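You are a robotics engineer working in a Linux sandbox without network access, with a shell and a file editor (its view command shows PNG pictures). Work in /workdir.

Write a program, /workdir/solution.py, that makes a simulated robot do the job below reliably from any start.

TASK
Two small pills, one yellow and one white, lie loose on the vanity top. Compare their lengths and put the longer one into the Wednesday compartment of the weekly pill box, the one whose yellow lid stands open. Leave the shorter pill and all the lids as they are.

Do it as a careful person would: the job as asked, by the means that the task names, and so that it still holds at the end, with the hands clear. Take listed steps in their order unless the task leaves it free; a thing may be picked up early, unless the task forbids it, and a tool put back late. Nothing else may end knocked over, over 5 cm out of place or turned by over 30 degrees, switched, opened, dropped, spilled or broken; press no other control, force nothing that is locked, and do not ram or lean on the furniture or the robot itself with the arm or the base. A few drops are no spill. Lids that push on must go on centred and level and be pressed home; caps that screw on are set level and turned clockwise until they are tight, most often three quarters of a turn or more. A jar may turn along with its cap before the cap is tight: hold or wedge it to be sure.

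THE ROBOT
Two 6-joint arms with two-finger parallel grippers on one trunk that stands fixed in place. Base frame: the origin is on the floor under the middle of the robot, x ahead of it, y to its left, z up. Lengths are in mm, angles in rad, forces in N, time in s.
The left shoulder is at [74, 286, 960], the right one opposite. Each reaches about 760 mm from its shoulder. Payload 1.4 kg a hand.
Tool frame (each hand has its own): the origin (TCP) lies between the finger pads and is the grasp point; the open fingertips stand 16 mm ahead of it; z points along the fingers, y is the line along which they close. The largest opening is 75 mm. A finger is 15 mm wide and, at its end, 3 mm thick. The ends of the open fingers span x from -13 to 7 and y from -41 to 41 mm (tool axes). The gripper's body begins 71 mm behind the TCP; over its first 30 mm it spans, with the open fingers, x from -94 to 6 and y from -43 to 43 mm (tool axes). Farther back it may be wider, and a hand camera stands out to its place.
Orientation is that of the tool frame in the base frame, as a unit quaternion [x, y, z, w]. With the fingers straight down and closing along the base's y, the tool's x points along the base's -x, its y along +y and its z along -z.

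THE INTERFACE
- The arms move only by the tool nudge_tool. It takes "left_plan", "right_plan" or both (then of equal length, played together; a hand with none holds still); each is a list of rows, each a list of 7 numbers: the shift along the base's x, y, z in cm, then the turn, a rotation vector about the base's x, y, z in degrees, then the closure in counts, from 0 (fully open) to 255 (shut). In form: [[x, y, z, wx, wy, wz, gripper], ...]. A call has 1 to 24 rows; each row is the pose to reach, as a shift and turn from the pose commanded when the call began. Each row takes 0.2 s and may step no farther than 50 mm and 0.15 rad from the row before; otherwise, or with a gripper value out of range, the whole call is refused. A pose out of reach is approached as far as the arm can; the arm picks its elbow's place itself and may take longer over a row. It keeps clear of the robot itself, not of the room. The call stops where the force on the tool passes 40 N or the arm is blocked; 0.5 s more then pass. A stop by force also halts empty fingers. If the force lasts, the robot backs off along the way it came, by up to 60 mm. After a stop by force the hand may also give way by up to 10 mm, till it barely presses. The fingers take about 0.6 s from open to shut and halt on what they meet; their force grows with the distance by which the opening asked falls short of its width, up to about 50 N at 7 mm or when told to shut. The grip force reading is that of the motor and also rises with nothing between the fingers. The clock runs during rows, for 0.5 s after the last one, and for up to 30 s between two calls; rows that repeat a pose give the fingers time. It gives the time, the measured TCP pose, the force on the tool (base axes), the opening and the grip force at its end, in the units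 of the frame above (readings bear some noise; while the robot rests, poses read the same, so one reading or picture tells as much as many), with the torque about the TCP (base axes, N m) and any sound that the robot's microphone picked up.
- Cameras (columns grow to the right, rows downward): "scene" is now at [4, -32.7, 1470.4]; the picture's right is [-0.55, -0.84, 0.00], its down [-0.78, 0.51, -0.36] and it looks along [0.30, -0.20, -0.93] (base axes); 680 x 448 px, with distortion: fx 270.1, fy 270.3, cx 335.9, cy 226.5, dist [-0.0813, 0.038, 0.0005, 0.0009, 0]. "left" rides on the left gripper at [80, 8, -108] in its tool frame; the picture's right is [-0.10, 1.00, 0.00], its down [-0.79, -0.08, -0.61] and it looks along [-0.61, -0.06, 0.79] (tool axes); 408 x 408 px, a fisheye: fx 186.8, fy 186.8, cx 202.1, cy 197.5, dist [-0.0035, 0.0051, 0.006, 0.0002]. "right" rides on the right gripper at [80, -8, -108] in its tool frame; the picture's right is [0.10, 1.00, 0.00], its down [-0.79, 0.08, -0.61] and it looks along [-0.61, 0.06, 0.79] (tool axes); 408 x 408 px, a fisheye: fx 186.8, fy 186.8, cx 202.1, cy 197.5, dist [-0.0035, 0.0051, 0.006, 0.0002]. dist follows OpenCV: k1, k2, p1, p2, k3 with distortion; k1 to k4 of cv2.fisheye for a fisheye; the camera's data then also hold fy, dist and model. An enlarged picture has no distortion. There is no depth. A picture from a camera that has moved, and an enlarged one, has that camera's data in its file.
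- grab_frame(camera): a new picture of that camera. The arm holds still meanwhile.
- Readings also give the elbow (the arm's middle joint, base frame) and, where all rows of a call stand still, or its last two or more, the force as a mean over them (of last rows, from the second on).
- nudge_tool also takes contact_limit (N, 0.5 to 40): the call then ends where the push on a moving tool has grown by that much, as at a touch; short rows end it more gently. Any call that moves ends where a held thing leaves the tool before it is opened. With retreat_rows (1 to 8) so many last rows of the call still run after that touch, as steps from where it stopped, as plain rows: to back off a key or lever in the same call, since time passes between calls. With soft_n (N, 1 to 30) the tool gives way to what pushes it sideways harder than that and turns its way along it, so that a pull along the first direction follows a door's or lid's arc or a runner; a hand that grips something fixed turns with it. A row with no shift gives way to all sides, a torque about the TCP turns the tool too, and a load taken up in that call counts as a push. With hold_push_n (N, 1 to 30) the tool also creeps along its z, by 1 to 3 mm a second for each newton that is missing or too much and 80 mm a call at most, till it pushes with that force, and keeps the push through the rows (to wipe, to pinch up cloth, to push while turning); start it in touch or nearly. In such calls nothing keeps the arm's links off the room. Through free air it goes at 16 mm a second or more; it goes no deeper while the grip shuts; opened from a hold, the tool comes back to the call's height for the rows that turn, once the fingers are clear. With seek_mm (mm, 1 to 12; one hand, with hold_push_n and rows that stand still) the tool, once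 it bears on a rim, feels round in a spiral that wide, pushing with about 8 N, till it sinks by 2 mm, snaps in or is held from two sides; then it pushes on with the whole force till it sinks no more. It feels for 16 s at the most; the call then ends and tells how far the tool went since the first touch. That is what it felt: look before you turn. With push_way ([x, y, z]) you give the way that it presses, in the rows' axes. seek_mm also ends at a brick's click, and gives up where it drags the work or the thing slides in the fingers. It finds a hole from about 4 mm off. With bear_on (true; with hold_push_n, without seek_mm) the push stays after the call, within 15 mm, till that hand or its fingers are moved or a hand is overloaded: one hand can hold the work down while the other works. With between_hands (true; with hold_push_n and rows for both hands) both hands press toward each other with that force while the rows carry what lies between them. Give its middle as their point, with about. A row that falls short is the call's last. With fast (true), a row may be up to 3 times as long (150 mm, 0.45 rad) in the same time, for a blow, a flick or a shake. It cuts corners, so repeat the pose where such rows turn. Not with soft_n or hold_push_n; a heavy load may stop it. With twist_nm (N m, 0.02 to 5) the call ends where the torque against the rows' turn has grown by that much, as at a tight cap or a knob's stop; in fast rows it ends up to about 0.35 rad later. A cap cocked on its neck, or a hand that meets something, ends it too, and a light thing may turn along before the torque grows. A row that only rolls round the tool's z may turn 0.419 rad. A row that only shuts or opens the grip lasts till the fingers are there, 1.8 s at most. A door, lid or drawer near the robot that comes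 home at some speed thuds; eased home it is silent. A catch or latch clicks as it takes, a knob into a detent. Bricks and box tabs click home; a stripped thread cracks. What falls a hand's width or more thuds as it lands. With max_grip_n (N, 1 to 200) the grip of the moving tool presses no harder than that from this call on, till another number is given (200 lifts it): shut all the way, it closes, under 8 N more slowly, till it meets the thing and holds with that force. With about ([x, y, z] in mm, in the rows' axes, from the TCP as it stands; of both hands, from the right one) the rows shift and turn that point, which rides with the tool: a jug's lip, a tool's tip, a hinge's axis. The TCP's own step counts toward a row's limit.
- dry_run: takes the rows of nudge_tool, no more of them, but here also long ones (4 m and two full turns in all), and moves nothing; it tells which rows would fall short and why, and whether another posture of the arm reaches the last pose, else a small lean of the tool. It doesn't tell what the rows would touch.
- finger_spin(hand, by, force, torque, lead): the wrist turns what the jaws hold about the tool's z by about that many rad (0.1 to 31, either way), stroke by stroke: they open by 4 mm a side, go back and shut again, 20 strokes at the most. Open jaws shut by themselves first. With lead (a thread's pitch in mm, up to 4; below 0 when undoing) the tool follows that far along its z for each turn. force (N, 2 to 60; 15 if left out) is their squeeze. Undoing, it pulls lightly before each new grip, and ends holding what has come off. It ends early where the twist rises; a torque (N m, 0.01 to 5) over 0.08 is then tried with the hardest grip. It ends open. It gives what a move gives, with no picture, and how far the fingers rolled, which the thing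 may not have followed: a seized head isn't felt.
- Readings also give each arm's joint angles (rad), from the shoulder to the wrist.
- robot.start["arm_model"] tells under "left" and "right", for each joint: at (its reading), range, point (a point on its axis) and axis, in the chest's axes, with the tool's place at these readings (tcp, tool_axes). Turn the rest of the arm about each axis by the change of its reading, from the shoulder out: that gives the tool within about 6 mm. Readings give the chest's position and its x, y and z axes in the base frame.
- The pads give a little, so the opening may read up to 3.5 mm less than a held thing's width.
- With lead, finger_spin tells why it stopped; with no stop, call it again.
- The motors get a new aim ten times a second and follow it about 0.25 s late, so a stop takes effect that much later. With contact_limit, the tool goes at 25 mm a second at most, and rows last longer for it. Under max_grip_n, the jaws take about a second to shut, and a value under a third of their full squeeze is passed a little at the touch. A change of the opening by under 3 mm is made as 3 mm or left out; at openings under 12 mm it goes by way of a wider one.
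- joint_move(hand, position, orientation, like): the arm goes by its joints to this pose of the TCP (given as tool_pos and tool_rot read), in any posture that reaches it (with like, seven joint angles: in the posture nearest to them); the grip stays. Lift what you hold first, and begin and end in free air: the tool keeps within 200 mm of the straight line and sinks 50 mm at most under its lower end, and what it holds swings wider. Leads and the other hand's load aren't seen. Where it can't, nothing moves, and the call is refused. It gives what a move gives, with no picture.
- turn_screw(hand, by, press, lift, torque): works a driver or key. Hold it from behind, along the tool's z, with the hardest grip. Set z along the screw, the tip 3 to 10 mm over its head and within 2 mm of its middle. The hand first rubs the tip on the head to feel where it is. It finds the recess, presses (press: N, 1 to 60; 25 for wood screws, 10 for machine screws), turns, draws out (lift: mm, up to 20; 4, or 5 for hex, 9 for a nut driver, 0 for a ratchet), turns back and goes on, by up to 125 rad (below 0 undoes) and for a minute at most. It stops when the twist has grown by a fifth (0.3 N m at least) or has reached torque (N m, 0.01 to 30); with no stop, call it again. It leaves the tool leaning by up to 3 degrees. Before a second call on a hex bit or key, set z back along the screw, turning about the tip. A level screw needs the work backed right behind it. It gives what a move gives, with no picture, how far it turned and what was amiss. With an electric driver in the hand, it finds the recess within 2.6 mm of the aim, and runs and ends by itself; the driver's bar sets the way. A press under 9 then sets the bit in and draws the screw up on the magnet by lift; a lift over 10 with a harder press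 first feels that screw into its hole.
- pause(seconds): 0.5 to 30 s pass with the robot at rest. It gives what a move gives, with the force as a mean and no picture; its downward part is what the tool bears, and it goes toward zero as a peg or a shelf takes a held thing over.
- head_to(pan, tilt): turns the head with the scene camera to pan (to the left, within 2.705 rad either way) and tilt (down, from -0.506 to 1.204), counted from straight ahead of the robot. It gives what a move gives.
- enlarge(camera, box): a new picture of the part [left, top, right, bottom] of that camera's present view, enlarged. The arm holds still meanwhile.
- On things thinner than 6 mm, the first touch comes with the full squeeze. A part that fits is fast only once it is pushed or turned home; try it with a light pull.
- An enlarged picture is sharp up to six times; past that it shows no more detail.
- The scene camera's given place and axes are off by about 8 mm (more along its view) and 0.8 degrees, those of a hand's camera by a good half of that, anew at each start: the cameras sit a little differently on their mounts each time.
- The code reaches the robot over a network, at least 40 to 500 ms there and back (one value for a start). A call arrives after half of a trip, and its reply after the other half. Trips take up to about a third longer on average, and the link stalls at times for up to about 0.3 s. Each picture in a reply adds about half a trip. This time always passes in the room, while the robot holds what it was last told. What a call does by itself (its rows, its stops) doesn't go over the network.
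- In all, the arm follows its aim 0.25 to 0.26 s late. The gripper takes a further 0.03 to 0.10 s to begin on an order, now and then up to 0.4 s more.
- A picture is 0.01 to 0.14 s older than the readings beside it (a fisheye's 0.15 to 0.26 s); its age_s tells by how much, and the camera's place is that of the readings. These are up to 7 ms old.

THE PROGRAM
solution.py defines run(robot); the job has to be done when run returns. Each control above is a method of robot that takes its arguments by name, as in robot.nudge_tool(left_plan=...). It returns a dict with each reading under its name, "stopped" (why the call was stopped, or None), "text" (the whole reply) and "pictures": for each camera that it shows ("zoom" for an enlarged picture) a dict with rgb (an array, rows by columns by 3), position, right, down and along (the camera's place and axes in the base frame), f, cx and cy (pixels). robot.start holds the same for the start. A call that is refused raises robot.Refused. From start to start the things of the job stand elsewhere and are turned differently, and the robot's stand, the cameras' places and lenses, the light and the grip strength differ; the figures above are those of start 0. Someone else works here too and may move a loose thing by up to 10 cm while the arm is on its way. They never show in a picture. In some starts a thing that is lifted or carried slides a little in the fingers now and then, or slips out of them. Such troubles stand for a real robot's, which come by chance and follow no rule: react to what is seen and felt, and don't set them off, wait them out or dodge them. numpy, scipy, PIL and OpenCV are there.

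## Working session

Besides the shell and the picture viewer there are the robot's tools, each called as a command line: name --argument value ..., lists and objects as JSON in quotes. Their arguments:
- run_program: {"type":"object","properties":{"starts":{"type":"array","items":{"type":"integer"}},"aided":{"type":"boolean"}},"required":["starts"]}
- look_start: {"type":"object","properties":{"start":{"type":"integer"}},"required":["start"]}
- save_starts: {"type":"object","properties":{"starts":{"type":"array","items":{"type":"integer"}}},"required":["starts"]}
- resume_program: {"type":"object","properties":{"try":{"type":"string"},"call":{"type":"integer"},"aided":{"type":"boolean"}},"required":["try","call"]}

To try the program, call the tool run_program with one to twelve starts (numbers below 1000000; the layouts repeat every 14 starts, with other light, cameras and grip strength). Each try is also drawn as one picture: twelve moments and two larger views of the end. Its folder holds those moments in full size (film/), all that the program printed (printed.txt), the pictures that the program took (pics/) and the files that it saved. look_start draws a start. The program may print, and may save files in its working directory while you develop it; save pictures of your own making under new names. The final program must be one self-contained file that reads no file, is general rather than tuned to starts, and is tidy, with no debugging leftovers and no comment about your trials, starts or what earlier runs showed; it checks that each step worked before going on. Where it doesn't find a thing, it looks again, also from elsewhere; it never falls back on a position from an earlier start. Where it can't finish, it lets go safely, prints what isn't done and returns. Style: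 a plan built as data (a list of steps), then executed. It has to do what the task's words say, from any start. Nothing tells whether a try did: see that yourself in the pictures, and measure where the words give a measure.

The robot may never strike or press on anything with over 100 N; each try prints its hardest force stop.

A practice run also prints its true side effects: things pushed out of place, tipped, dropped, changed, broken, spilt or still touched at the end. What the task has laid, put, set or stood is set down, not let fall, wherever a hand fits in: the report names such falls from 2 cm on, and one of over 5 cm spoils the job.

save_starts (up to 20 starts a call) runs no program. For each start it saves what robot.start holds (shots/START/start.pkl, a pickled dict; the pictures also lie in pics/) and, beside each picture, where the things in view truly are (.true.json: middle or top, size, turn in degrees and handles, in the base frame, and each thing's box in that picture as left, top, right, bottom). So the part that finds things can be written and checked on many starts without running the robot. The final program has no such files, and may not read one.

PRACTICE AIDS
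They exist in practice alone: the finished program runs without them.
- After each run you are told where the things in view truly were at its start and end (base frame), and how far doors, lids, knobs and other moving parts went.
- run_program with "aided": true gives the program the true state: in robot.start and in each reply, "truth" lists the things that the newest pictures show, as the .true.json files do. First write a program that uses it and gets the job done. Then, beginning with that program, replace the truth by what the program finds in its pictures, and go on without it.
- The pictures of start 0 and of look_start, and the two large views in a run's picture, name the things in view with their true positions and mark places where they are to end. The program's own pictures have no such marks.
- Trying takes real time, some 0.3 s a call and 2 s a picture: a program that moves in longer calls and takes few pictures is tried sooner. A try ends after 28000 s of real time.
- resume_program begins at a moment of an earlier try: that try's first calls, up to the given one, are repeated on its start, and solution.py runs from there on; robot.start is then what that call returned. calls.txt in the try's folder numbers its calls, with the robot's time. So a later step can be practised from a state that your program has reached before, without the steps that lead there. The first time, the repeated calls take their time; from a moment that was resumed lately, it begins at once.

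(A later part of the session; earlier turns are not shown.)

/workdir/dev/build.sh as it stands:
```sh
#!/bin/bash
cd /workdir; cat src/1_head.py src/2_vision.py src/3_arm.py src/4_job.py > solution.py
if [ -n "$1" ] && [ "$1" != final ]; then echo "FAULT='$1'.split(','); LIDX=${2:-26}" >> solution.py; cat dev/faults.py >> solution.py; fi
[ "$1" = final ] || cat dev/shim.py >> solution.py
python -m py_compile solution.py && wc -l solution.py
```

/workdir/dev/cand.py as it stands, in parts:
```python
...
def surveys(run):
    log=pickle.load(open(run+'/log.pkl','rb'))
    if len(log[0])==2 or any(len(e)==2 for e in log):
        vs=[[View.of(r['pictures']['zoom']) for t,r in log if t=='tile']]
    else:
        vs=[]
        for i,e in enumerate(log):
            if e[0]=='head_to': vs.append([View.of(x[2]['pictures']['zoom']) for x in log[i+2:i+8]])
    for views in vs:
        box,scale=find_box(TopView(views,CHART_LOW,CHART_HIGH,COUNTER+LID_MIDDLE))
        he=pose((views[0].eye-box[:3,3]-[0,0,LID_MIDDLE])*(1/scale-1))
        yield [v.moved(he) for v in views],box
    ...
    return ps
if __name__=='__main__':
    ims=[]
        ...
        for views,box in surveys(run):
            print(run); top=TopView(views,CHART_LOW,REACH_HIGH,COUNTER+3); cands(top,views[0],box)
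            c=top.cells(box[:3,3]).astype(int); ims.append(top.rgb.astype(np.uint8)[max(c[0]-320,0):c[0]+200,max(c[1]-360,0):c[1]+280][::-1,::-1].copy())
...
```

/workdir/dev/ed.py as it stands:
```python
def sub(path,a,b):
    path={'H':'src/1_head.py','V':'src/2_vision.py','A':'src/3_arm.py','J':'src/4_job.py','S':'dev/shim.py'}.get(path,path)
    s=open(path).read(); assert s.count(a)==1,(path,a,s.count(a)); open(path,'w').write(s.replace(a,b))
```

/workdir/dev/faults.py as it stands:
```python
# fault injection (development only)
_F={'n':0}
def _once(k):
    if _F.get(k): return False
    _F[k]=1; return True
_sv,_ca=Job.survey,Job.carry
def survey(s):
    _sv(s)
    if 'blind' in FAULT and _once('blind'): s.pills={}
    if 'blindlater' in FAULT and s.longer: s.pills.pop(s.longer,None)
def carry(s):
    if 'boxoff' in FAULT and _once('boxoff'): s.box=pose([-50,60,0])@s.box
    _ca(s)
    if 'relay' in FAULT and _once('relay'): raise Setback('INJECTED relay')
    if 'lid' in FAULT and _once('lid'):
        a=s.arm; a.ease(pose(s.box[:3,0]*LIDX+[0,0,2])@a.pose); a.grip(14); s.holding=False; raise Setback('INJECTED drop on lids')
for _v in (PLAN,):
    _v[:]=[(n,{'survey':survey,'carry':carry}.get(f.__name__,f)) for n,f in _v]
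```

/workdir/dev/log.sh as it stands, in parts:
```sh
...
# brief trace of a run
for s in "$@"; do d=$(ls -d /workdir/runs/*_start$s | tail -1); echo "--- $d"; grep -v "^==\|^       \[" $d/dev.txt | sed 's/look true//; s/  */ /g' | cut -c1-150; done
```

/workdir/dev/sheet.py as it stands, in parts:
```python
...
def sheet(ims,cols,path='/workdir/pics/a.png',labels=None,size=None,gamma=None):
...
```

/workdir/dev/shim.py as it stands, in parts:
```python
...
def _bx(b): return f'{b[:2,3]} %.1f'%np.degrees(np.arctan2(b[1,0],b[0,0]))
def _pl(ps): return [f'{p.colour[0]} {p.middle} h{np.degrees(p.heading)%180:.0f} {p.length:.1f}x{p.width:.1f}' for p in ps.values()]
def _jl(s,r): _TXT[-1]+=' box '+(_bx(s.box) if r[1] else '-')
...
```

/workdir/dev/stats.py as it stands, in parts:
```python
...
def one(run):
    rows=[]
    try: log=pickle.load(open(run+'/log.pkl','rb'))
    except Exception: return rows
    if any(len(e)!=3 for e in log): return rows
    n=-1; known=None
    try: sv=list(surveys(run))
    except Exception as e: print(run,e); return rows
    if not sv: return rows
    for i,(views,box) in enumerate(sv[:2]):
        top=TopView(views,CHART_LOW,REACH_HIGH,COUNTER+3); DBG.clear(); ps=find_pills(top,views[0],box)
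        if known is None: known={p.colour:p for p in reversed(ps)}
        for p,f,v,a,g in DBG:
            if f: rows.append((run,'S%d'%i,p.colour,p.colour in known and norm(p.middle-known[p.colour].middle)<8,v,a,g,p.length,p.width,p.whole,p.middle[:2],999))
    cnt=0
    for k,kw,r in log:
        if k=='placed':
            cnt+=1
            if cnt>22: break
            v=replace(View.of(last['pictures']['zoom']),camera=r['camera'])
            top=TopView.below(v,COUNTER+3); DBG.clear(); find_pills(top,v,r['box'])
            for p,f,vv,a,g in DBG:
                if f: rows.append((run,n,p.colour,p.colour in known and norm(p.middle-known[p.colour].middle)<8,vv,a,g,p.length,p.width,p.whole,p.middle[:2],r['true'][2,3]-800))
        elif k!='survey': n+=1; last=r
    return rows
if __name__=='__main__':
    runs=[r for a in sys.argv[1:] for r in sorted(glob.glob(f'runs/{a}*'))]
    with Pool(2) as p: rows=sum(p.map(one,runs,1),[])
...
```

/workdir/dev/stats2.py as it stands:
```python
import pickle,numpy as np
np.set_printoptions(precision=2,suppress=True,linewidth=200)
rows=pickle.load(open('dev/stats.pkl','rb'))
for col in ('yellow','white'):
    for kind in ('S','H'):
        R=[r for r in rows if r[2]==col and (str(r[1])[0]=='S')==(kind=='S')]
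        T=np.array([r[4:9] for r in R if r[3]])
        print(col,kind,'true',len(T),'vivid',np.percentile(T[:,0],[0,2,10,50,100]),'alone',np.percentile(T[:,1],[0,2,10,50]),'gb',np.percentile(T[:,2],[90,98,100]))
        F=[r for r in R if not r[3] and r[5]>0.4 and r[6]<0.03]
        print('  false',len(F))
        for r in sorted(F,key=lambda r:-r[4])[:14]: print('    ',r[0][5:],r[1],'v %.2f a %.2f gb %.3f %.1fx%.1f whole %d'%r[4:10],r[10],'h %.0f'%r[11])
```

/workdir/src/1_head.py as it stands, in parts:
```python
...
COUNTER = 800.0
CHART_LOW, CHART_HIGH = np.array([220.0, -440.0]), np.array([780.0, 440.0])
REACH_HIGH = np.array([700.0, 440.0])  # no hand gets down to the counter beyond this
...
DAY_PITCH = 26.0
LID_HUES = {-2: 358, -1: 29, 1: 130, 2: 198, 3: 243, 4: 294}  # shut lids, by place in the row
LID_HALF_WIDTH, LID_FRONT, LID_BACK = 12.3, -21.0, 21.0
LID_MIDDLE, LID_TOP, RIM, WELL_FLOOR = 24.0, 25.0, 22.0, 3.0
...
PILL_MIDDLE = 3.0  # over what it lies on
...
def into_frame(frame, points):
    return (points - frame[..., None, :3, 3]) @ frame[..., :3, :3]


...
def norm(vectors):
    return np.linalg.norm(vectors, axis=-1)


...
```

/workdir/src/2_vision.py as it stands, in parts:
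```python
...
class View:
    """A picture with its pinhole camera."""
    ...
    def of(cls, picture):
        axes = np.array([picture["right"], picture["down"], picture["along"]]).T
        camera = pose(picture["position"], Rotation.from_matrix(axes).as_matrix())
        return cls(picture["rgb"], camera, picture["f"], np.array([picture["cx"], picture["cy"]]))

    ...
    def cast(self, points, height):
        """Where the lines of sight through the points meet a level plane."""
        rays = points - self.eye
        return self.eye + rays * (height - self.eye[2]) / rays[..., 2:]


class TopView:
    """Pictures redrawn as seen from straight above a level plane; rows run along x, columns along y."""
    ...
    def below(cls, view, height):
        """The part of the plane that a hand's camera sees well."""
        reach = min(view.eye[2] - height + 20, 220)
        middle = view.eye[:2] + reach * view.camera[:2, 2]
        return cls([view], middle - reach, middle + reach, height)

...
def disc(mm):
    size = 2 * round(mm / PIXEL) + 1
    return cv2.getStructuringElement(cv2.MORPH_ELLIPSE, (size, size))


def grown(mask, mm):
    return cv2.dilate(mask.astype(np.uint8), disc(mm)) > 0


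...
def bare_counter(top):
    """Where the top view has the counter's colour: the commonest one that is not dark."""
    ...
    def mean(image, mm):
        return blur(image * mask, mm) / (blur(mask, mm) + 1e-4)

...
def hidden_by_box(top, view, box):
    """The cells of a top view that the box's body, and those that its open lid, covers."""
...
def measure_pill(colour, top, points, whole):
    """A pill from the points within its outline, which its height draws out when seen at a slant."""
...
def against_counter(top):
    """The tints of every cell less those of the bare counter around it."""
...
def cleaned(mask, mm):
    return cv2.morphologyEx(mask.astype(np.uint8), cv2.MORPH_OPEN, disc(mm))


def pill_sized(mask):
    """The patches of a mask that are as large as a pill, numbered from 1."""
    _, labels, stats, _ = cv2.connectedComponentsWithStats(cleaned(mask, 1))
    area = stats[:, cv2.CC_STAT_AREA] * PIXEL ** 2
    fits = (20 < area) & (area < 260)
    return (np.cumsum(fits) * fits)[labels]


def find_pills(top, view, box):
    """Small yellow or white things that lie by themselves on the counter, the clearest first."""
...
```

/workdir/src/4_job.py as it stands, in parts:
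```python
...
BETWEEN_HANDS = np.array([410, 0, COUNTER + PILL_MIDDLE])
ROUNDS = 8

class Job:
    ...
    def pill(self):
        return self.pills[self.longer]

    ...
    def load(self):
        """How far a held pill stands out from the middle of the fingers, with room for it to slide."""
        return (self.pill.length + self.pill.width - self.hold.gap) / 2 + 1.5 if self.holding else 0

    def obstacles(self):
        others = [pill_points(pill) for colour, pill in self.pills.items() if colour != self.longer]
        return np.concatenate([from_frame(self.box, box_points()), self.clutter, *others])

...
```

run_program --starts '[49,46,47]'

```text
start 49: the program ran to its end; ended at 595 s after 213 calls; force stops 0; side effects: none; picture: runs/024_start49/film.png
truly, at the start (base frame, mm): Wednesday well top [600.0, -31.0, 802.0], turned 115.0 degrees; Wednesday lid middle [570.0, -45.0, 842.0], turned to 120.0 degrees (shut 0.0, open 125.0); Sunday lid middle [557.0, 64.0, 824.0], turned to -0.0 degrees (shut 0.0, open 125.0); Saturday lid middle [568.0, 40.0, 824.0], turned to -0.0 degrees (shut 0.0, open 125.0); Friday lid middle [579.0, 16.0, 824.0], turned to -0.0 degrees (shut 0.0, open 125.0); Thursday lid middle [590.0, -7.0, 824.0], turned to -0.0 degrees (shut 0.0, open 125.0); pill box middle [589.0, -8.0, 811.0], turned 115.0 degrees; Tuesday lid middle [612.0, -54.0, 824.0], turned to -0.0 degrees (shut 0.0, open 125.0); Monday lid middle [623.0, -78.0, 824.0], turned to -0.0 degrees (shut 0.0, open 125.0)
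truly, at the end (base frame, mm): fish oil capsule middle [601.0, -29.0, 807.0], turned 24.0 degrees; Wednesday well top [599.0, -31.0, 802.0], turned 115.0 degrees
truly, parts that move: Wednesday lid turns from 0 (shut) to 125 (open) degrees: 120 at the start, 120 to 120 on the way, 120 at the end; Sunday lid turns from 0 (shut) to 125 (open) degrees: -0 at the start, -0 to -0 on the way, -0 at the end; Saturday lid turns from 0 (shut) to 125 (open) degrees: -0 at the start, -0 to -0 on the way, -0 at the end; Friday lid turns from 0 (shut) to 125 (open) degrees: -0 at the start, -0 to -0 on the way, -0 at the end; Thursday lid turns from 0 (shut) to 125 (open) degrees: -0 at the start, -0 to -0 on the way, -0 at the end; Tuesday lid turns from 0 (shut) to 125 (open) degrees: -0 at the start, -0 to -0 on the way, -0 at the end; Monday lid turns from 0 (shut) to 125 (open) degrees: -0 at the start, -0 to -0 on the way, -0 at the end; dental drawer slides from 0 (shut) to 380 (open) mm: 0 at the start, 0 to 0 on the way, 0 at the end
the white pill is 8 mm long, the yellow pill is 16 mm long
could not reach for the pill: the hand does not settle over the pill
could not carry it to the Wednesday well: INJECTED relay
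done: the yellow pill is in the Wednesday well

start 46: the program ran to its end; ended at 299 s after 111 calls; force stops 0; side effects: none; picture: runs/024_start46/film.png
truly, at the start (base frame, mm): Wednesday well top [450.0, -106.0, 802.0], turned 78.0 degrees; Monday lid middle [440.0, -157.0, 824.0], turned to -0.0 degrees (shut 0.0, open 125.0); Tuesday lid middle [445.0, -132.0, 824.0], turned to -0.0 degrees (shut 0.0, open 125.0); Wednesday lid middle [418.0, -99.0, 842.0], turned to 120.0 degrees (shut 0.0, open 125.0); nail brush middle [581.0, -380.0, 817.0], turned -89.0 degrees; Thursday lid middle [456.0, -81.0, 824.0], turned to -0.0 degrees (shut 0.0, open 125.0); pill box middle [455.0, -81.0, 811.0], turned 78.0 degrees; Friday lid middle [462.0, -56.0, 824.0], turned to -0.0 degrees (shut 0.0, open 125.0); toothbrush middle [641.0, -302.0, 808.0], turned -2.0 degrees; Saturday lid middle [467.0, -30.0, 824.0], turned to -0.0 degrees (shut 0.0, open 125.0); Sunday lid middle [473.0, -5.0, 824.0], turned to -0.0 degrees (shut 0.0, open 125.0); toothbrush middle [645.0, -262.0, 808.0], turned -15.0 degrees; sponge middle [610.0, -132.0, 816.0]; dental drawer middle [469.0, -458.0, 650.0], slid to 0.0 (shut 0.0, open 380.0); comb middle [609.0, -570.0, 802.0], turned -4.0 degrees; hairbrush middle [637.0, -502.0, 820.0], turned -9.0 degrees
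truly, at the end (base frame, mm): fish oil capsule middle [447.0, -107.0, 807.0], turned 169.0 degrees; Wednesday well top [450.0, -106.0, 802.0], turned 78.0 degrees; vitamin tablet middle [382.0, -186.0, 802.0], turned -97.0 degrees; Monday lid middle [440.0, -157.0, 824.0], turned to -0.0 degrees (shut 0.0, open 125.0); Tuesday lid middle [445.0, -132.0, 824.0], turned to -0.0 degrees (shut 0.0, open 125.0); Wednesday lid middle [418.0, -99.0, 842.0], turned to 120.0 degrees (shut 0.0, open 125.0); nail brush middle [581.0, -380.0, 817.0], turned -89.0 degrees; dental drawer middle [469.0, -458.0, 650.0], slid to 0.0 (shut 0.0, open 380.0); Thursday lid middle [456.0, -81.0, 824.0], turned to -0.0 degrees (shut 0.0, open 125.0); pill box middle [455.0, -81.0, 811.0], turned 78.0 degrees
truly, parts that move: Monday lid turns from 0 (shut) to 125 (open) degrees: -0 at the start, -0 to -0 on the way, -0 at the end; Tuesday lid turns from 0 (shut) to 125 (open) degrees: -0 at the start, -0 to -0 on the way, -0 at the end; Wednesday lid turns from 0 (shut) to 125 (open) degrees: 120 at the start, 120 to 120 on the way, 120 at the end; Thursday lid turns from 0 (shut) to 125 (open) degrees: -0 at the start, -0 to -0 on the way, -0 at the end; Friday lid turns from 0 (shut) to 125 (open) degrees: -0 at the start, -0 to -0 on the way, -0 at the end; Saturday lid turns from 0 (shut) to 125 (open) degrees: -0 at the start, -0 to -0 on the way, -0 at the end; Sunday lid turns from 0 (shut) to 125 (open) degrees: -0 at the start, -0 to -0 on the way, -0 at the end; dental drawer slides from 0 (shut) to 380 (open) mm: 0 at the start, 0 to 0 on the way, 0 at the end
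the white pill is 9 mm long, the yellow pill is 13 mm long
could not carry it to the Wednesday well: INJECTED relay
done: the yellow pill is in the Wednesday well

start 47: the program ran to its end; ended at 285 s after 125 calls; force stops 0; side effects: none; picture: runs/024_start47/film.png
truly, at the start (base frame, mm): Wednesday well top [490.0, -5.0, 802.0], turned 1.0 degrees; Monday lid middle [438.0, -7.0, 824.0], turned to -0.0 degrees (shut 0.0, open 125.0); Wednesday lid middle [489.0, 28.0, 842.0], turned to 120.0 degrees (shut 0.0, open 125.0); Tuesday lid middle [464.0, -6.0, 824.0], turned to -0.0 degrees (shut 0.0, open 125.0); Thursday lid middle [516.0, -5.0, 824.0], turned to -0.0 degrees (shut 0.0, open 125.0); pill box middle [516.0, -4.0, 811.0], turned 1.0 degrees; Friday lid middle [542.0, -4.0, 824.0], turned to -0.0 degrees (shut 0.0, open 125.0); Saturday lid middle [568.0, -4.0, 824.0], turned to -0.0 degrees (shut 0.0, open 125.0); Sunday lid middle [594.0, -3.0, 824.0], turned to -0.0 degrees (shut 0.0, open 125.0); grooming drawer middle [576.0, 106.0, 650.0], slid to 0.0 (shut 0.0, open 380.0)
truly, at the end (base frame, mm): fish oil capsule middle [491.0, -3.0, 807.0], turned 140.0 degrees; Wednesday well top [490.0, -5.0, 802.0], turned 1.0 degrees; vitamin tablet middle [463.0, -127.0, 802.0], turned -88.0 degrees
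truly, parts that move: Monday lid turns from 0 (shut) to 125 (open) degrees: -0 at the start, -0 to -0 on the way, -0 at the end; Wednesday lid turns from 0 (shut) to 125 (open) degrees: 120 at the start, 120 to 120 on the way, 120 at the end; Tuesday lid turns from 0 (shut) to 125 (open) degrees: -0 at the start, -0 to -0 on the way, -0 at the end; Thursday lid turns from 0 (shut) to 125 (open) degrees: -0 at the start, -0 to -0 on the way, -0 at the end; Friday lid turns from 0 (shut) to 125 (open) degrees: -0 at the start, -0 to -0 on the way, -0 at the end; Saturday lid turns from 0 (shut) to 125 (open) degrees: -0 at the start, -0 to -0 on the way, -0 at the end; Sunday lid turns from 0 (shut) to 125 (open) degrees: -0 at the start, -0 to -0 on the way, -0 at the end; grooming drawer slides from 0 (shut) to 380 (open) mm: 0 at the start, 0 to 0 on the way, 0 at the end
the yellow pill is 13 mm long, the white pill is 7 mm long
could not carry it to the Wednesday well: INJECTED relay
done: the yellow pill is in the Wednesday well
```

```bash
cd /workdir; awk '/reach for the pill/{c++} c==1' runs/024_start49/dev.txt | sed 's/look true//; s/  */ /g' | cut -c1-130 | head -30; grep -h " hold " runs/024_start49/dev.txt | sed 's/  */ /g'
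```

```text
== reach for the pill (#60)
 #63 grip 15.9 -> 17.0 0.0
 #64 [495.1 204.2 883.6] miss [ -1.7 -11. -1.1] 4.2 vs [ 10.7 -3.7 -83.6] gap 17.0 box -
 []
 #68 [496.2 215.3 829.8] miss [-0.1 0.2 0. ] 0.1 vs [ 0.6 1.1 -29.8] gap 17.0 box -
 ['y [497. 214.5 803. ] h63 15.9x7.9']
 #70 [496.3 214. 812.6] miss [ 0.1 -0.3 -0. ] 0.3 vs [ 0.8 0.3 -12.6] gap 17.0 box -
 ['y [496.9 214.2 803. ] h59 15.9x7.9']
 #72 [496.5 214.7 813.3] miss [-0.1 0.5 0.1] 0.3 vs [ -0.2 0.6 -13.3] gap 17.0 box -
 ['y [495.7 213.7 803. ] h80 15.9x7.9']
 #77 [494.4 213.1 812.9] miss [-0.3 -0.6 -0.2] 0.4 vs [ 0.9 1.2 -12.9] gap 17.0 box -
 ['y [497.4 215.1 803. ] h59 15.9x7.9']
 #80 [497.4 216.2 814.3] miss [0.5 0.3 0.2] 0.3 vs [ -0.9 0.5 -14.3] gap 17.0 box -
 ['y [496.8 213.9 803. ] h59 15.9x7.9']
 #82 [496.1 213.6 813.4] miss [-0.2 -0.3 -0.2] 0.2 vs [ 0.7 0.4 -13.4] gap 17.0 box -
 ['y [496.8 212.6 803. ] h39 15.9x7.9']
 #85 [496.5 213.4 814.6] miss [0.3 0.4 0.1] 0.3 vs [ -0.4 0.8 -14.6] gap 17.0 box -
 ['y [497.3 215. 803. ] h59 15.9x7.9']
 #88 [496.9 214.8 811.9] miss [-0. -0.2 -0.1] 0.1 vs [ 0.5 0.2 -11.9] gap 17.0 box -
 ['y [495.7 213.6 803. ] h80 15.9x7.9']
 #91 [494.1 213.1 813.1] miss [-0.7 -0.4 -0. ] 0.2 vs [ 0.7 1.5 -13.1] gap 17.0 box -
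 ['y [497.4 215.1 803. ] h59 15.9x7.9']
 SETBACK the hand does not settle over the pill
== lay down what is held (#91)
== take the hands away (#91)
== look over the counter (#94)
 box [602.2 -42.2] 115.0 ['w [689.6 -78.7 803. ] h14 23.5x12.9', 'y [498.9 214.7 803. ] h56 15.6x8.2'] head [ 1. -0.1 -1.2]
== find the pills (#102)
== pick out the longer pill (#102)
== choose a hand (#102)
 left hold [497.4 215.2 800. ] [-121.5 0. 0. ] in box [123.4 0. 0. ] gap 7.9 open 15.9 score 15.2
 left hold [498.9 214.7 800. ] [-124.1 0. 0. ] in box [121. 0. 0.] gap 8.2 open 16.2 score 15.2
 left hold [498.2 213.8 800. ] [-120.5 0. 0. ] in box [124.6 0. 0. ] gap 8.2 open 16.2 score 15.1
 right hold [405.2 2.4 800.8] [-122.2 8. 0. ] in box [122.8 8. -0. ] gap 8.0 open 16.0 score 15.0
 right hold [404.9 2.2 800.8] [-121.5 8. 0. ] in box [123.6 8. 0. ] gap 8.0 open 16.0 score 15.0
 right hold [598. -42. 817.] [-155.4 30. 0. ] in box [90. 30. 0.] gap 6.0 open 10.0 score -1.1
```

```bash
cd /workdir; python - <<'EOF'
import sys; sys.path.insert(0,'dev')
from ed import sub
sub('H','''REACH_HIGH = np.array([700.0, 440.0])  # no hand gets down to the counter beyond this
''','''FARTHEST = 680.0  # no hand gets down to the counter beyond this x
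''')
sub('J','TopView(views, CHART_LOW, REACH_HIGH, COUNTER + PILL_MIDDLE)','TopView(views, CHART_LOW, CHART_HIGH, COUNTER + PILL_MIDDLE)')
sub('V','''            fits = top.seen[near][grown(blob, 1.5)].all() and 5 < pill.width < 14 and pill.length < 28
''','''            fits = (top.seen[near][grown(blob, 1.5)].all() and 5 < pill.width < 14 and pill.length < 28
                    and pill.middle[0] < FARTHEST)
''')
EOF
sed -i 's/REACH_HIGH/CHART_HIGH/' dev/cand.py dev/stats.py; python dev/t_hand.py 49:70:72:82:88 | grep near | cut -c1-200
```

```text
      near yellow [496.9 214.2 803. ] 14.23079637736161 8.693991762188993 True 1.3671967 0.9841772151898734 0.0
      near yellow [495.7 213.7 803. ] 14.58152133326235 6.30207537262329 True 1.4283869 0.8787234042553191 0.0
      near yellow [496.8 212.6 803. ] 13.824313255032141 6.709360116683126 True 1.4071939 0.8711395101171459 0.0
      near yellow [495.7 213.6 803. ] 14.058986816279932 6.751244507397699 True 1.4330773 0.8847780126849895 0.0
```

View /workdir/pics/a.png

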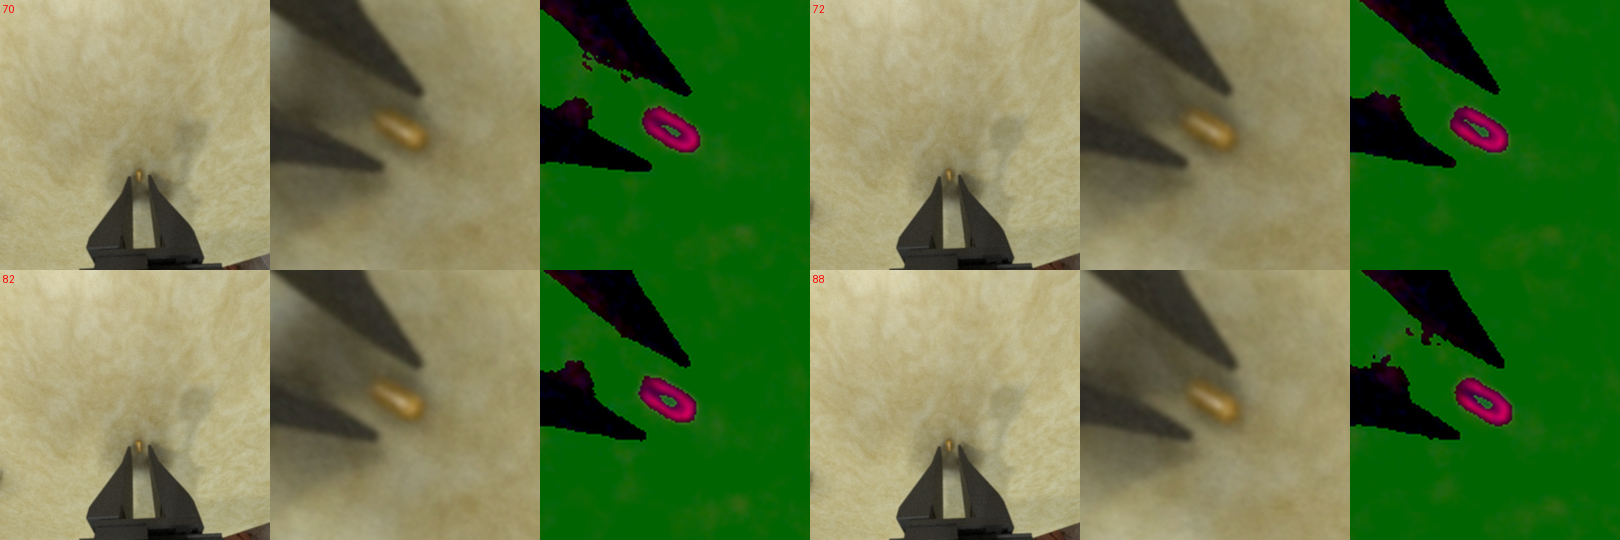

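```bash
cd /workdir; cat > dev/tint.py <<'EOF'
import sys; sys.path.insert(0,'dev')
from cand import *
from multiprocessing import Pool
def probe(top,p,tag):
    b,w,r=against_counter(top); d=(top.points-p.middle)[...,:2]; c,s=np.cos(p.heading),np.sin(p.heading)
    u,v=d@[c,s],d@[-s,c]; core=(np.maximum(abs(u)-3.5,0)**2+v**2<2.8**2); ring=(norm(d)>13)&(norm(d)<40)&bare_counter(top)&~grown(~bare_counter(top),3)
    if not top.seen[core].all() or not core.any() or ring.sum()<100: return []
    return [(tag,*np.percentile(w[core],[25,50,75]),*np.percentile(r[core],[25,50,75,98]),*[np.percentile(x[ring],99.8) for x in (w,r,w+r,w+2*r)],np.median((w+r)[core]),np.median((w+2*r)[core]))]
def one(run):
    log=pickle.load(open(run+'/log.pkl','rb')); views,box=next(surveys(run))
    top=TopView(views,CHART_LOW,CHART_HIGH,COUNTER+3); ps=[p for p in find_pills(top,views[0],box) if p.colour=='yellow']
    rows=probe(top,ps[0],999); cnt=0
    for k,kw,r in log:
        if k=='placed' and r['hold'] is not None:
            cnt+=1
            if cnt>3: break
            v=replace(View.of(last['pictures']['zoom']),camera=r['camera']); rows+=probe(TopView.below(v,COUNTER+3),ps[0],r['true'][2,3]-800)
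        elif k not in('survey','placed'): last=r
    return rows
if __name__=='__main__':
    with Pool(2) as p: R=np.array(sum(p.map(one,sorted(glob.glob('runs/02[1-4]*')),1),[]))
    np.set_printoptions(precision=2)
    print('cols: w25 w50 w75 | r25 r50 r75 r98 | bg w r w+r w+2r | core w+r w+2r')
    for nm,m in (('survey',R[:,0]>900),('hand',R[:,0]<900)):
        print(nm,m.sum()); print(np.percentile(R[m][:,1:],[0,5,50,95,100],axis=0))
EOF
OMP_NUM_THREADS=1 python dev/tint.py
```

```text
cols: w25 w50 w75 | r25 r50 r75 r98 | bg w r w+r w+2r | core w+r w+2r
survey 27
[[0.61 0.83 0.93 0.14 0.15 0.16 0.17 0.1  0.02 0.12 0.14 1.   1.17]
 [0.63 0.85 0.94 0.14 0.16 0.17 0.18 0.1  0.02 0.12 0.15 1.02 1.19]
 [0.84 0.96 1.01 0.16 0.17 0.18 0.2  0.11 0.03 0.14 0.17 1.13 1.31]
 [0.95 1.03 1.07 0.18 0.19 0.2  0.22 0.13 0.04 0.16 0.2  1.21 1.39]
 [0.98 1.03 1.07 0.18 0.19 0.2  0.22 0.14 0.04 0.17 0.2  1.21 1.39]]
hand 81
[[-0.07 -0.06 -0.05 -0.02 -0.01 -0.    0.01  0.08  0.02  0.1   0.11 -0.07 -0.07]
 [-0.05 -0.02 -0.   -0.01 -0.    0.    0.01  0.08  0.02  0.1   0.13 -0.02 -0.03]
 [ 0.64  0.71  0.79  0.14  0.16  0.17  0.18  0.1   0.03  0.13  0.16  0.87  1.02]
 [ 0.83  0.92  1.    0.18  0.19  0.2   0.22  0.14  0.07  0.18  0.24  1.1   1.29]
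 [ 0.87  1.05  1.29  0.19  0.22  0.27  0.33  0.16  0.07  0.22  0.29  1.28  1.5 ]]
```

```bash
cd /workdir; python - <<'EOF'
import sys; sys.path.insert(0,'dev')
from ed import sub
sub('V','''    """The patches of a mask that are as large as a pill, numbered from 1."""
    _, labels, stats, _ = cv2.connectedComponentsWithStats(cleaned(mask, 1))
''','''    """The patches of a mask that are as large as a pill, numbered from 1; a glint leaves no hole in them."""
    filled = cv2.morphologyEx(mask.astype(np.uint8), cv2.MORPH_CLOSE, disc(2))
    _, labels, stats, _ = cv2.connectedComponentsWithStats(cleaned(filled, 1))
''')
sub('V','''            vivid, alone = strength[colour][near][blob].mean(), plain[near][ring].sum() / (ring.sum() + 1)
''','''            vivid, alone = np.percentile(strength[colour][near][blob], 75), plain[near][ring].sum() / (ring.sum() + 1)
''')
sub('V','vivid > 1.25','vivid > 1.3')
EOF
python dev/t_hand.py 49:70:72:82:88 | grep "\] y" | cut -c1-200;  sed -i 's/if cnt>22: break/if cnt>7: break/' dev/stats.py; OMP_NUM_THREADS=1 python dev/stats.py 016 017 019 02; sed -i 's/\[:14\]/[:8]/; s/r\[5\]>0.4 and r\[6\]<0.03/r[5]>0.35 and r[6]<0.05/' dev/stats2.py; python dev/stats2.py | cut -c1-130
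```

```text
    [0] y [497.3 214.9] 14.4x7.6 whole 1 vivid 1.48 alone 1.00 gb 0.000
    [0] y [497.2 214.8] 14.0x7.9 whole 1 vivid 1.52 alone 0.99 gb 0.000
    [0] y [497.2 214.7] 14.2x7.7 whole 1 vivid 1.50 alone 1.00 gb 0.000
    [0] y [497.2 214.7] 14.2x7.8 whole 1 vivid 1.51 alone 0.99 gb 0.000
yellow S true 43 vivid [2.32 2.35 2.42 2.58 2.84] alone [0.93 0.93 0.95 1.  ] gb [0. 0. 0.]
  false 50
     024_start46 S1 v 2.56 a 1.00 gb 0.000 15.1x8.0 whole 1 [413.68   1.11] h 999
     017_start32 S1 v 2.47 a 1.00 gb 0.000 15.0x8.1 whole 1 [351.65   2.49] h 999
     024_start47 S1 v 2.44 a 1.00 gb 0.000 15.2x7.8 whole 1 [388.    58.98] h 999
     023_start46 S1 v 1.62 a 0.41 gb 0.000 16.8x6.2 whole 1 [533.27 280.22] h 999
     024_start46 S1 v 1.55 a 0.41 gb 0.000 17.0x6.7 whole 1 [532.97 280.37] h 999
     024_start46 S0 v 1.55 a 0.41 gb 0.000 17.1x6.1 whole 1 [528.96 279.47] h 999
     023_start46 S0 v 1.54 a 0.41 gb 0.000 17.9x6.1 whole 1 [528.9  279.24] h 999
     023_start51 S0 v 1.54 a 0.41 gb 0.000 15.0x5.7 whole 1 [505.19 405.27] h 999
yellow H true 135 vivid [1.19 1.49 1.77 2.17 2.96] alone [0.58 0.68 0.81 1.  ] gb [0. 0. 0.]
  false 85
     023_start57 38 v 3.01 a 1.00 gb 0.000 16.6x8.1 whole 1 [ 461.84 -110.84] h 2
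     022_start48 40 v 2.99 a 1.00 gb 0.000 18.3x8.8 whole 1 [ 468.69 -110.79] h 20
     016_start30 38 v 2.96 a 0.72 gb 0.000 15.0x11.4 whole 1 [ 444.06 -216.89] h 1
     016_start30 34 v 2.83 a 1.00 gb 0.000 14.8x7.6 whole 1 [ 443.87 -215.87] h 11
     021_start37 46 v 2.82 a 1.00 gb 0.000 11.2x5.3 whole 0 [578.34 -16.27] h 1
     016_start30 36 v 2.81 a 1.00 gb 0.000 15.0x7.5 whole 1 [ 443.8 -216. ] h 11
     022_start48 43 v 2.81 a 0.58 gb 0.000 21.5x8.8 whole 0 [537.98 -15.01] h 49
     016_start30 32 v 2.80 a 1.00 gb 0.000 14.9x7.8 whole 1 [ 443.93 -215.96] h 13
white S true 47 vivid [1.88 1.89 1.95 2.09 2.33] alone [1. 1. 1. 1.] gb [0. 0. 0.]
  false 2
     020_start38 S0 v 2.29 a 0.92 gb 0.000 8.8x5.1 whole 1 [282.51 -14.66] h 999
     021_start38 S0 v 2.28 a 0.92 gb 0.000 8.5x5.2 whole 1 [282.48 -14.75] h 999
white H true 124 vivid [1.34 1.45 1.75 2.02 2.49] alone [0.86 0.97 1.   1.  ] gb [0. 0. 0.]
  false 32
     023_start52 36 v 4.05 a 0.88 gb 0.000 17.6x8.5 whole 1 [  45.46 -120.58] h 85
     023_start52 36 v 3.87 a 0.78 gb 0.000 14.1x7.9 whole 1 [  53.09 -130.9 ] h 85
     023_start50 46 v 2.89 a 1.00 gb 0.000 18.1x10.1 whole 1 [ 607.41 -170.35] h 31
     023_start50 44 v 2.86 a 1.00 gb 0.000 16.6x10.4 whole 1 [ 606.93 -170.15] h 38
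     023_start59 44 v 2.83 a 0.99 gb 0.000 10.6x5.7 whole 1 [ 651.46 -224.31] h 43
     023_start45 47 v 2.67 a 0.99 gb 0.000 27.7x11.7 whole 1 [ 644.56 -237.55] h 42
     024_start47 41 v 2.62 a 0.99 gb 0.000 12.8x8.0 whole 1 [ 646.61 -156.74] h 14
     024_start47 38 v 2.62 a 1.00 gb 0.000 13.4x12.9 whole 1 [ 648.42 -156.89] h 32
```

```bash
cd /workdir; sed -i 's/^ROUNDS = 8/ROUNDS = 8/' src/4_job.py; dev/build.sh lid,boxoff 26; echo "ROUNDS=2" >> solution.py
```

```text
1211 solution.py
```

run_program --starts '[56,57]'

```text
start 56: the program ran to its end; ended at 161 s after 71 calls; force stops 0; side effects: none; picture: runs/025_start56/film.png
truly, at the start (base frame, mm): Wednesday well top [461.0, -40.0, 802.0], turned -46.0 degrees; Saturday lid middle [515.0, -97.0, 824.0], turned to -0.0 degrees (shut 0.0, open 125.0); Friday lid middle [497.0, -78.0, 824.0], turned to -0.0 degrees (shut 0.0, open 125.0); Sunday lid middle [533.0, -116.0, 824.0], turned to -0.0 degrees (shut 0.0, open 125.0); Thursday lid middle [479.0, -60.0, 824.0], turned to -0.0 degrees (shut 0.0, open 125.0); pill box middle [479.0, -59.0, 811.0], turned -46.0 degrees; Tuesday lid middle [442.0, -22.0, 824.0], turned to -0.0 degrees (shut 0.0, open 125.0); Monday lid middle [424.0, -4.0, 824.0], turned to -0.0 degrees (shut 0.0, open 125.0); Wednesday lid middle [485.0, -18.0, 842.0], turned to 120.0 degrees (shut 0.0, open 125.0); nail brush middle [672.0, -361.0, 817.0], turned -86.0 degrees
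truly, at the end (base frame, mm): fish oil capsule middle [473.0, -59.0, 829.0], turned 57.0 degrees; Wednesday well top [461.0, -40.0, 802.0], turned -46.0 degrees; vitamin tablet middle [464.0, -177.0, 802.0], turned -94.0 degrees; Sunday lid middle [533.0, -116.0, 824.0], turned to -0.0 degrees (shut 0.0, open 125.0)
truly, parts that move: Saturday lid turns from 0 (shut) to 125 (open) degrees: -0 at the start, -0 to -0 on the way, -0 at the end; Friday lid turns from 0 (shut) to 125 (open) degrees: -0 at the start, -0 to -0 on the way, -0 at the end; Sunday lid turns from 0 (shut) to 125 (open) degrees: -0 at the start, -0 to -0 on the way, -0 at the end; Thursday lid turns from 0 (shut) to 125 (open) degrees: -0 at the start, -0 to -0 on the way, -0 at the end; Tuesday lid turns from 0 (shut) to 125 (open) degrees: -0 at the start, -0 to -0 on the way, -0 at the end; Monday lid turns from 0 (shut) to 125 (open) degrees: -0 at the start, -0 to -0 on the way, -0 at the end; Wednesday lid turns from 0 (shut) to 125 (open) degrees: 120 at the start, 120 to 120 on the way, 120 at the end; dental drawer slides from 0 (shut) to 380 (open) mm: 0 at the start, 0 to 0 on the way, 0 at the end
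the white pill is 8 mm long, the yellow pill is 15 mm long
could not carry it to the Wednesday well: INJECTED drop on lids
could not choose a hand: neither hand can take the pill to the well
not done: the longer pill has not been seen in the Wednesday well

start 57: the program ran to its end; ended at 329 s after 121 calls; force stops 0; side effects: none; picture: runs/025_start57/film.png
truly, at the start (base frame, mm): Wednesday well top [438.0, -4.0, 802.0], turned 33.0 degrees; Wednesday lid middle [420.0, 24.0, 842.0], turned to 120.0 degrees (shut 0.0, open 125.0); Monday lid middle [395.0, -33.0, 824.0], turned to -0.0 degrees (shut 0.0, open 125.0); Tuesday lid middle [417.0, -19.0, 824.0], turned to -0.0 degrees (shut 0.0, open 125.0); Thursday lid middle [460.0, 10.0, 824.0], turned to -0.0 degrees (shut 0.0, open 125.0); pill box middle [460.0, 10.0, 811.0], turned 33.0 degrees; Friday lid middle [482.0, 24.0, 824.0], turned to -0.0 degrees (shut 0.0, open 125.0); Saturday lid middle [504.0, 38.0, 824.0], turned to -0.0 degrees (shut 0.0, open 125.0); Sunday lid middle [526.0, 52.0, 824.0], turned to -0.0 degrees (shut 0.0, open 125.0)
truly, at the end (base frame, mm): Wednesday well top [438.0, -4.0, 802.0], turned 33.0 degrees; Monday lid middle [395.0, -33.0, 824.0], turned to -0.0 degrees (shut 0.0, open 125.0)
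truly, parts that move: Wednesday lid turns from 0 (shut) to 125 (open) degrees: 120 at the start, 120 to 120 on the way, 120 at the end; Monday lid turns from 0 (shut) to 125 (open) degrees: -0 at the start, -0 to -0 on the way, -0 at the end; Tuesday lid turns from 0 (shut) to 125 (open) degrees: -0 at the start, -0 to -0 on the way, -0 at the end; Thursday lid turns from 0 (shut) to 125 (open) degrees: -0 at the start, -0 to -0 on the way, -0 at the end; Friday lid turns from 0 (shut) to 125 (open) degrees: -0 at the start, -0 to -0 on the way, -0 at the end; Saturday lid turns from 0 (shut) to 125 (open) degrees: -0 at the start, -0 to -0 on the way, -0 at the end; Sunday lid turns from 0 (shut) to 125 (open) degrees: -0 at the start, -0 to -0 on the way, -0 at the end; dental drawer slides from 0 (shut) to 380 (open) mm: 0 at the start, 0 to 0 on the way, 0 at the end
the white pill is 8 mm long, the yellow pill is 15 mm long
could not carry it to the Wednesday well: INJECTED drop on lids
could not pick out the longer pill: the yellow pill is nowhere to be seen
not done: the longer pill has not been seen in the Wednesday well
```

```bash
cd /workdir; for s in 56 57; do awk '/INJECTED/{c=1} c' runs/025_start$s/dev.txt | grep -v "^==" | sed 's/look true//; s/  */ /g' | cut -c1-140 | head -7; done; python - <<'EOF'
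import sys; sys.path.insert(0,'dev')
from cand import *
ims=[]
for s in (56,57):
    run=f'runs/025_start{s}'
    views,box=list(surveys(run))[1]
    ims.append(TopView(views,box[:2,3]-70,box[:2,3]+70,COUNTER+28).rgb.astype(np.uint8)[::-1,::-1].copy())
    log=pickle.load(open(run+'/log.pkl','rb')); after=0
    for k,kw,r in log:
        if k=='survey': after+=1
        elif k=='placed':
            if after==2:
                v=replace(View.of(last['pictures']['zoom']),camera=r['camera']); b=r['box']
                ims.append(TopView([v],b[:2,3]-70,b[:2,3]+70,COUNTER+28).rgb.astype(np.uint8)[::-1,::-1].copy()); break
        else: last=r
sheet(ims,4,size=380)
EOF
```

```text
 SETBACK INJECTED drop on lids
 box [444.4 -39.1] -45.6 ['w [ 447.5 -176.4 803. ] h68 8.6x7.7'] head [ 4.4 -0.5 -7.1]
 #65 [445. -94.9 905.1] miss [ 2.1 -5. 2. ] 0.5 vs [-107. 40.4 -105.1] gap 14.6 box [444.1 -38.9] -45.6
 ['w [ 447.6 -176.5 803. ] h38 8.6x7.7']
 #68 [492.4 -38.4 896.9] miss [-1.5 1.6 -1.8] 0.4 vs [-166.6 83.8 -96.9] gap 14.6 box [444. -38.9] -45.2
 ['w [ 447.6 -176.6 803. ] h22 8.6x7.7', 'y [ 644.8 -114.8 803. ] h122 20.1x10.8']
 SETBACK neither hand can take the pill to the well
 SETBACK INJECTED drop on lids
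 box [433.6 -14. ] 33.3 ['w [452. -92.1 803. ] h68 8.3x7.8'] head [ 2.3 -0.1 -3.7]
 #65 [434.3 -65.5 903.1] miss [ 2.3 -0.8 2.9] 0.8 vs [ -34.8 57.9 -103.1] gap 14.5 box [434.1 -13.9] 33.3
 ['w [451.6 -91.7 803. ] h24 8.3x7.8']
 #68 [393.4 -6.9 899.2] miss [-1.2 -0.5 -1. ] 0.2 vs [ -5.1 122.9 -99.2] gap 14.5 box [434.1 -14.1] 33.3
 []
 #71 [ 467.6 -112.4 902.7] miss [2.1 1.9 1.7] 0.5 vs [ -59. 5.8 -102.7] gap 14.5 box [434.1 -14. ] 33.1
```

View /workdir/pics/a.png

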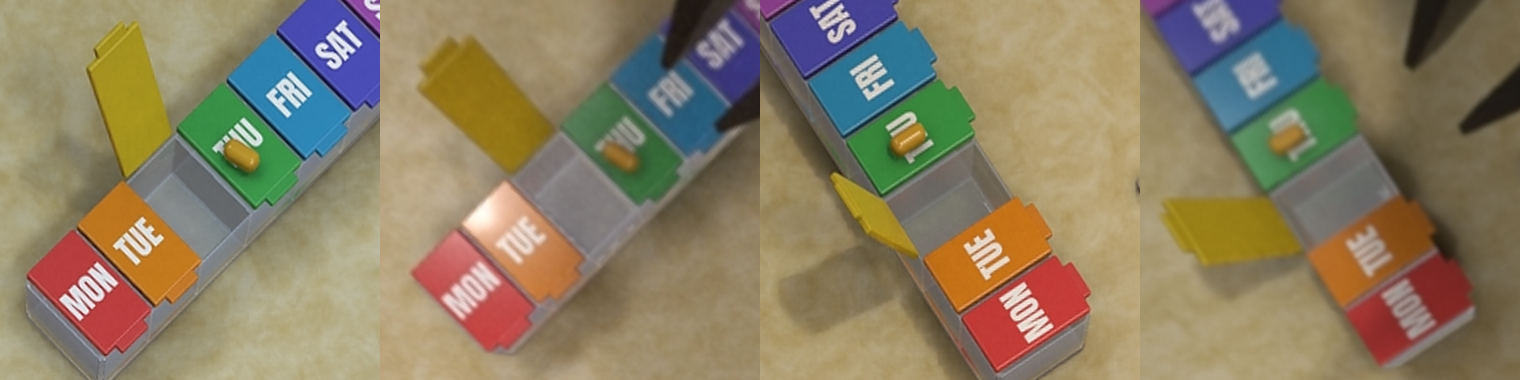

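```bash
cd /workdir; python - <<'EOF'
import sys; sys.path.insert(0,'dev')
from ed import sub
sub('V','''def shows_in_well(view, box, colour):''','''def find_on_lids(views, box):
    """Yellow pills that have fallen on the shut lids: patches a little yellower than the orange lid."""
    top = TopView(views, box[:2, 3] - 130, box[:2, 3] + 130, COUNTER + LID_TOP + PILL_MIDDLE)
    hue, saturation, _ = cv2.split(cv2.cvtColor(top.rgb / 255, cv2.COLOR_RGB2HSV))
    x, y, _ = np.moveaxis(into_frame(box, views[0].cast(top.points, COUNTER + LID_TOP)), -1, 0)
    day = np.round(x / DAY_PITCH)
    lids = np.isin(day, list(LID_HUES)) & (LID_FRONT < y) & (y < LID_BACK) & (saturation > 0.45)
    lids &= ~grown(hidden_by_box(top, views[0], box)[1], 1.5)
    orange = np.median(np.r_[hue[lids & (day == -1)], LID_HUES[-1]])
    labels = pill_sized(cleaned(lids & (orange + 4 < hue) & (hue < orange + 28), 0.5))
    return [measure_pill("yellow", top, top.points[labels == label], False) for label in range(1, labels.max() + 1)]


def shows_in_well(view, box, colour):''')
sub('A','''    near = obstacles[norm(obstacles - pill.middle) < 170]
''','''    near = obstacles[(norm(obstacles - pill.middle) < 170) & (obstacles[:, 2] > pill.middle[2] - PILL_MIDDLE + 1)]
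''')
sub('J','''        self.pills, self.longer, self.hold, self.release = {}, None, None, None
''','''        self.pills, self.measured = {}, {}
        self.longer = self.hold = self.release = None
''')
sub('J','''    def spot_pills(self, view):
        """Bring the pills' places up to date from a hand's view. Returns the colours seen."""
        found, seen = find_pills(TopView.below(view, COUNTER + PILL_MIDDLE), view, self.box), set()
        for colour in {pill.colour for pill in found}:
            alike = [pill for pill in found if pill.colour == colour]
            known = self.pills.get(colour, alike[0])
            if self.longer and known.whole:
                alike = [replace(pill, length=known.length, width=known.width, whole=True) for pill in alike
                         if abs(pill.length - known.length) < 3.5 and pill.width > known.width - 2]
            nearest = min(alike, key=lambda pill: norm(pill.middle - known.middle), default=None)
            if nearest and norm(nearest.middle - known.middle) < 130:
''','''    def pills_in(self, top, views):
        """The pills in sight, the clearest first. Once they are measured, only things of their size count."""
        found = find_pills(top, views[0], self.box)
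        if not self.measured:
            return found
        pairs = [(pill, self.measured[pill.colour]) for pill in found + find_on_lids(views, self.box)]
        return [replace(known, middle=pill.middle, heading=pill.heading) for pill, known in pairs
                if 0.76 < pill.length / known.length < 1.3 and 0.7 < pill.width / known.width < 1.3]

    def spot_pills(self, view):
        """Bring the pills' places up to date from a hand's view. Returns the colours seen."""
        found, seen = self.pills_in(TopView.below(view, COUNTER + PILL_MIDDLE), [view]), set()
        for colour in {pill.colour for pill in found}:
            alike = [pill for pill in found if pill.colour == colour]
            known = self.pills.get(colour, alike[0])
            nearest = min(alike, key=lambda pill: norm(pill.middle - known.middle))
            if norm(nearest.middle - known.middle) < 130:
''')
sub('J','''find_pills(TopView(views, CHART_LOW, CHART_HIGH, COUNTER + PILL_MIDDLE), views[0], self.box)''','''self.pills_in(TopView(views, CHART_LOW, CHART_HIGH, COUNTER + PILL_MIDDLE), views)''')
sub('J','''            self.longer = max(self.pills.values(), key=lambda pill: pill.length).colour
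''','''            self.measured = dict(self.pills)
            self.longer = max(self.pills.values(), key=lambda pill: pill.length).colour
''')
EOF
cat > dev/t_lids.py <<'EOF'
import sys; sys.path.insert(0,'dev')
from cand import *
from multiprocessing import Pool
def one(run):
    out=[]; sh=lambda ps:[f'{p.middle} h{np.degrees(p.heading)%180:.0f} {p.length:.1f}x{p.width:.1f}' for p in ps if p.length>10 and p.width>5]
    for i,(views,box) in enumerate(surveys(run)):
        r=sh(find_on_lids(views,box))
        if r: out.append(f'{run} S{i} {r}')
    log=pickle.load(open(run+'/log.pkl','rb')); n=-1
    for k,kw,r in log:
        if k=='placed':
            v=replace(View.of(last['pictures']['zoom']),camera=r['camera']); f=sh(find_on_lids([v],r['box']))
            if f: out.append(f"{run} #{n} z{r['true'][2,3]-800:.0f} d{norm((r['true']-r['box'])[:2,3]):.0f} {f}")
        elif k!='survey': n+=1; last=r
    return out
if __name__=='__main__':
    runs=[r for a in sys.argv[1:] for r in sorted(glob.glob(f'runs/{a}*'))]
    with Pool(2) as p: print('\n'.join(sum(p.map(one,runs,1),[])))
EOF
OMP_NUM_THREADS=1 python dev/t_lids.py 022 023 025 | cut -c6-120 | awk '!/025_start57/ || c++<4' | head -50
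```

```text
022_start49 #53 z47 d9 ['[612.4 -70.2 828. ] h127 15.2x11.2']
022_start49 #55 z39 d8 ['[606.8 -63.5 828. ] h144 17.6x12.7']
023_start51 #56 z38 d1 ['[509.4  19.3 828. ] h93 11.4x6.8']
023_start60 #40 z59 d4 ['[467.7 -74.8 828. ] h167 20.0x10.1']
025_start56 S1 ['[456.5 -58.1 828. ] h58 14.5x7.9']
025_start56 #65 z105 d56 ['[455.8 -58.  828. ] h60 13.8x7.4']
025_start56 #68 z97 d48 ['[455.8 -58.  828. ] h59 14.1x7.7']
025_start57 S1 ['[452.2   1.1 828. ] h123 14.6x8.3']
025_start57 #65 z103 d51 ['[452.1   1.6 828. ] h121 13.8x7.2']
025_start57 #71 z103 d104 ['[451.9   1.8 828. ] h119 14.1x6.6']
025_start57 #74 z99 d73 ['[451.6   0.7 828. ] h123 14.0x7.3']
```

```bash
cd /workdir; sed -i 's/a.ease(pose(s.box\[:3,0\]\*LIDX/a.ease(pose(s.box[:3,0]*(LIDX if s.box[1,0]<0 else -LIDX)/' dev/faults.py; dev/build.sh lid 26; echo "ROUNDS=3" >> solution.py
```

```text
1232 solution.py
```

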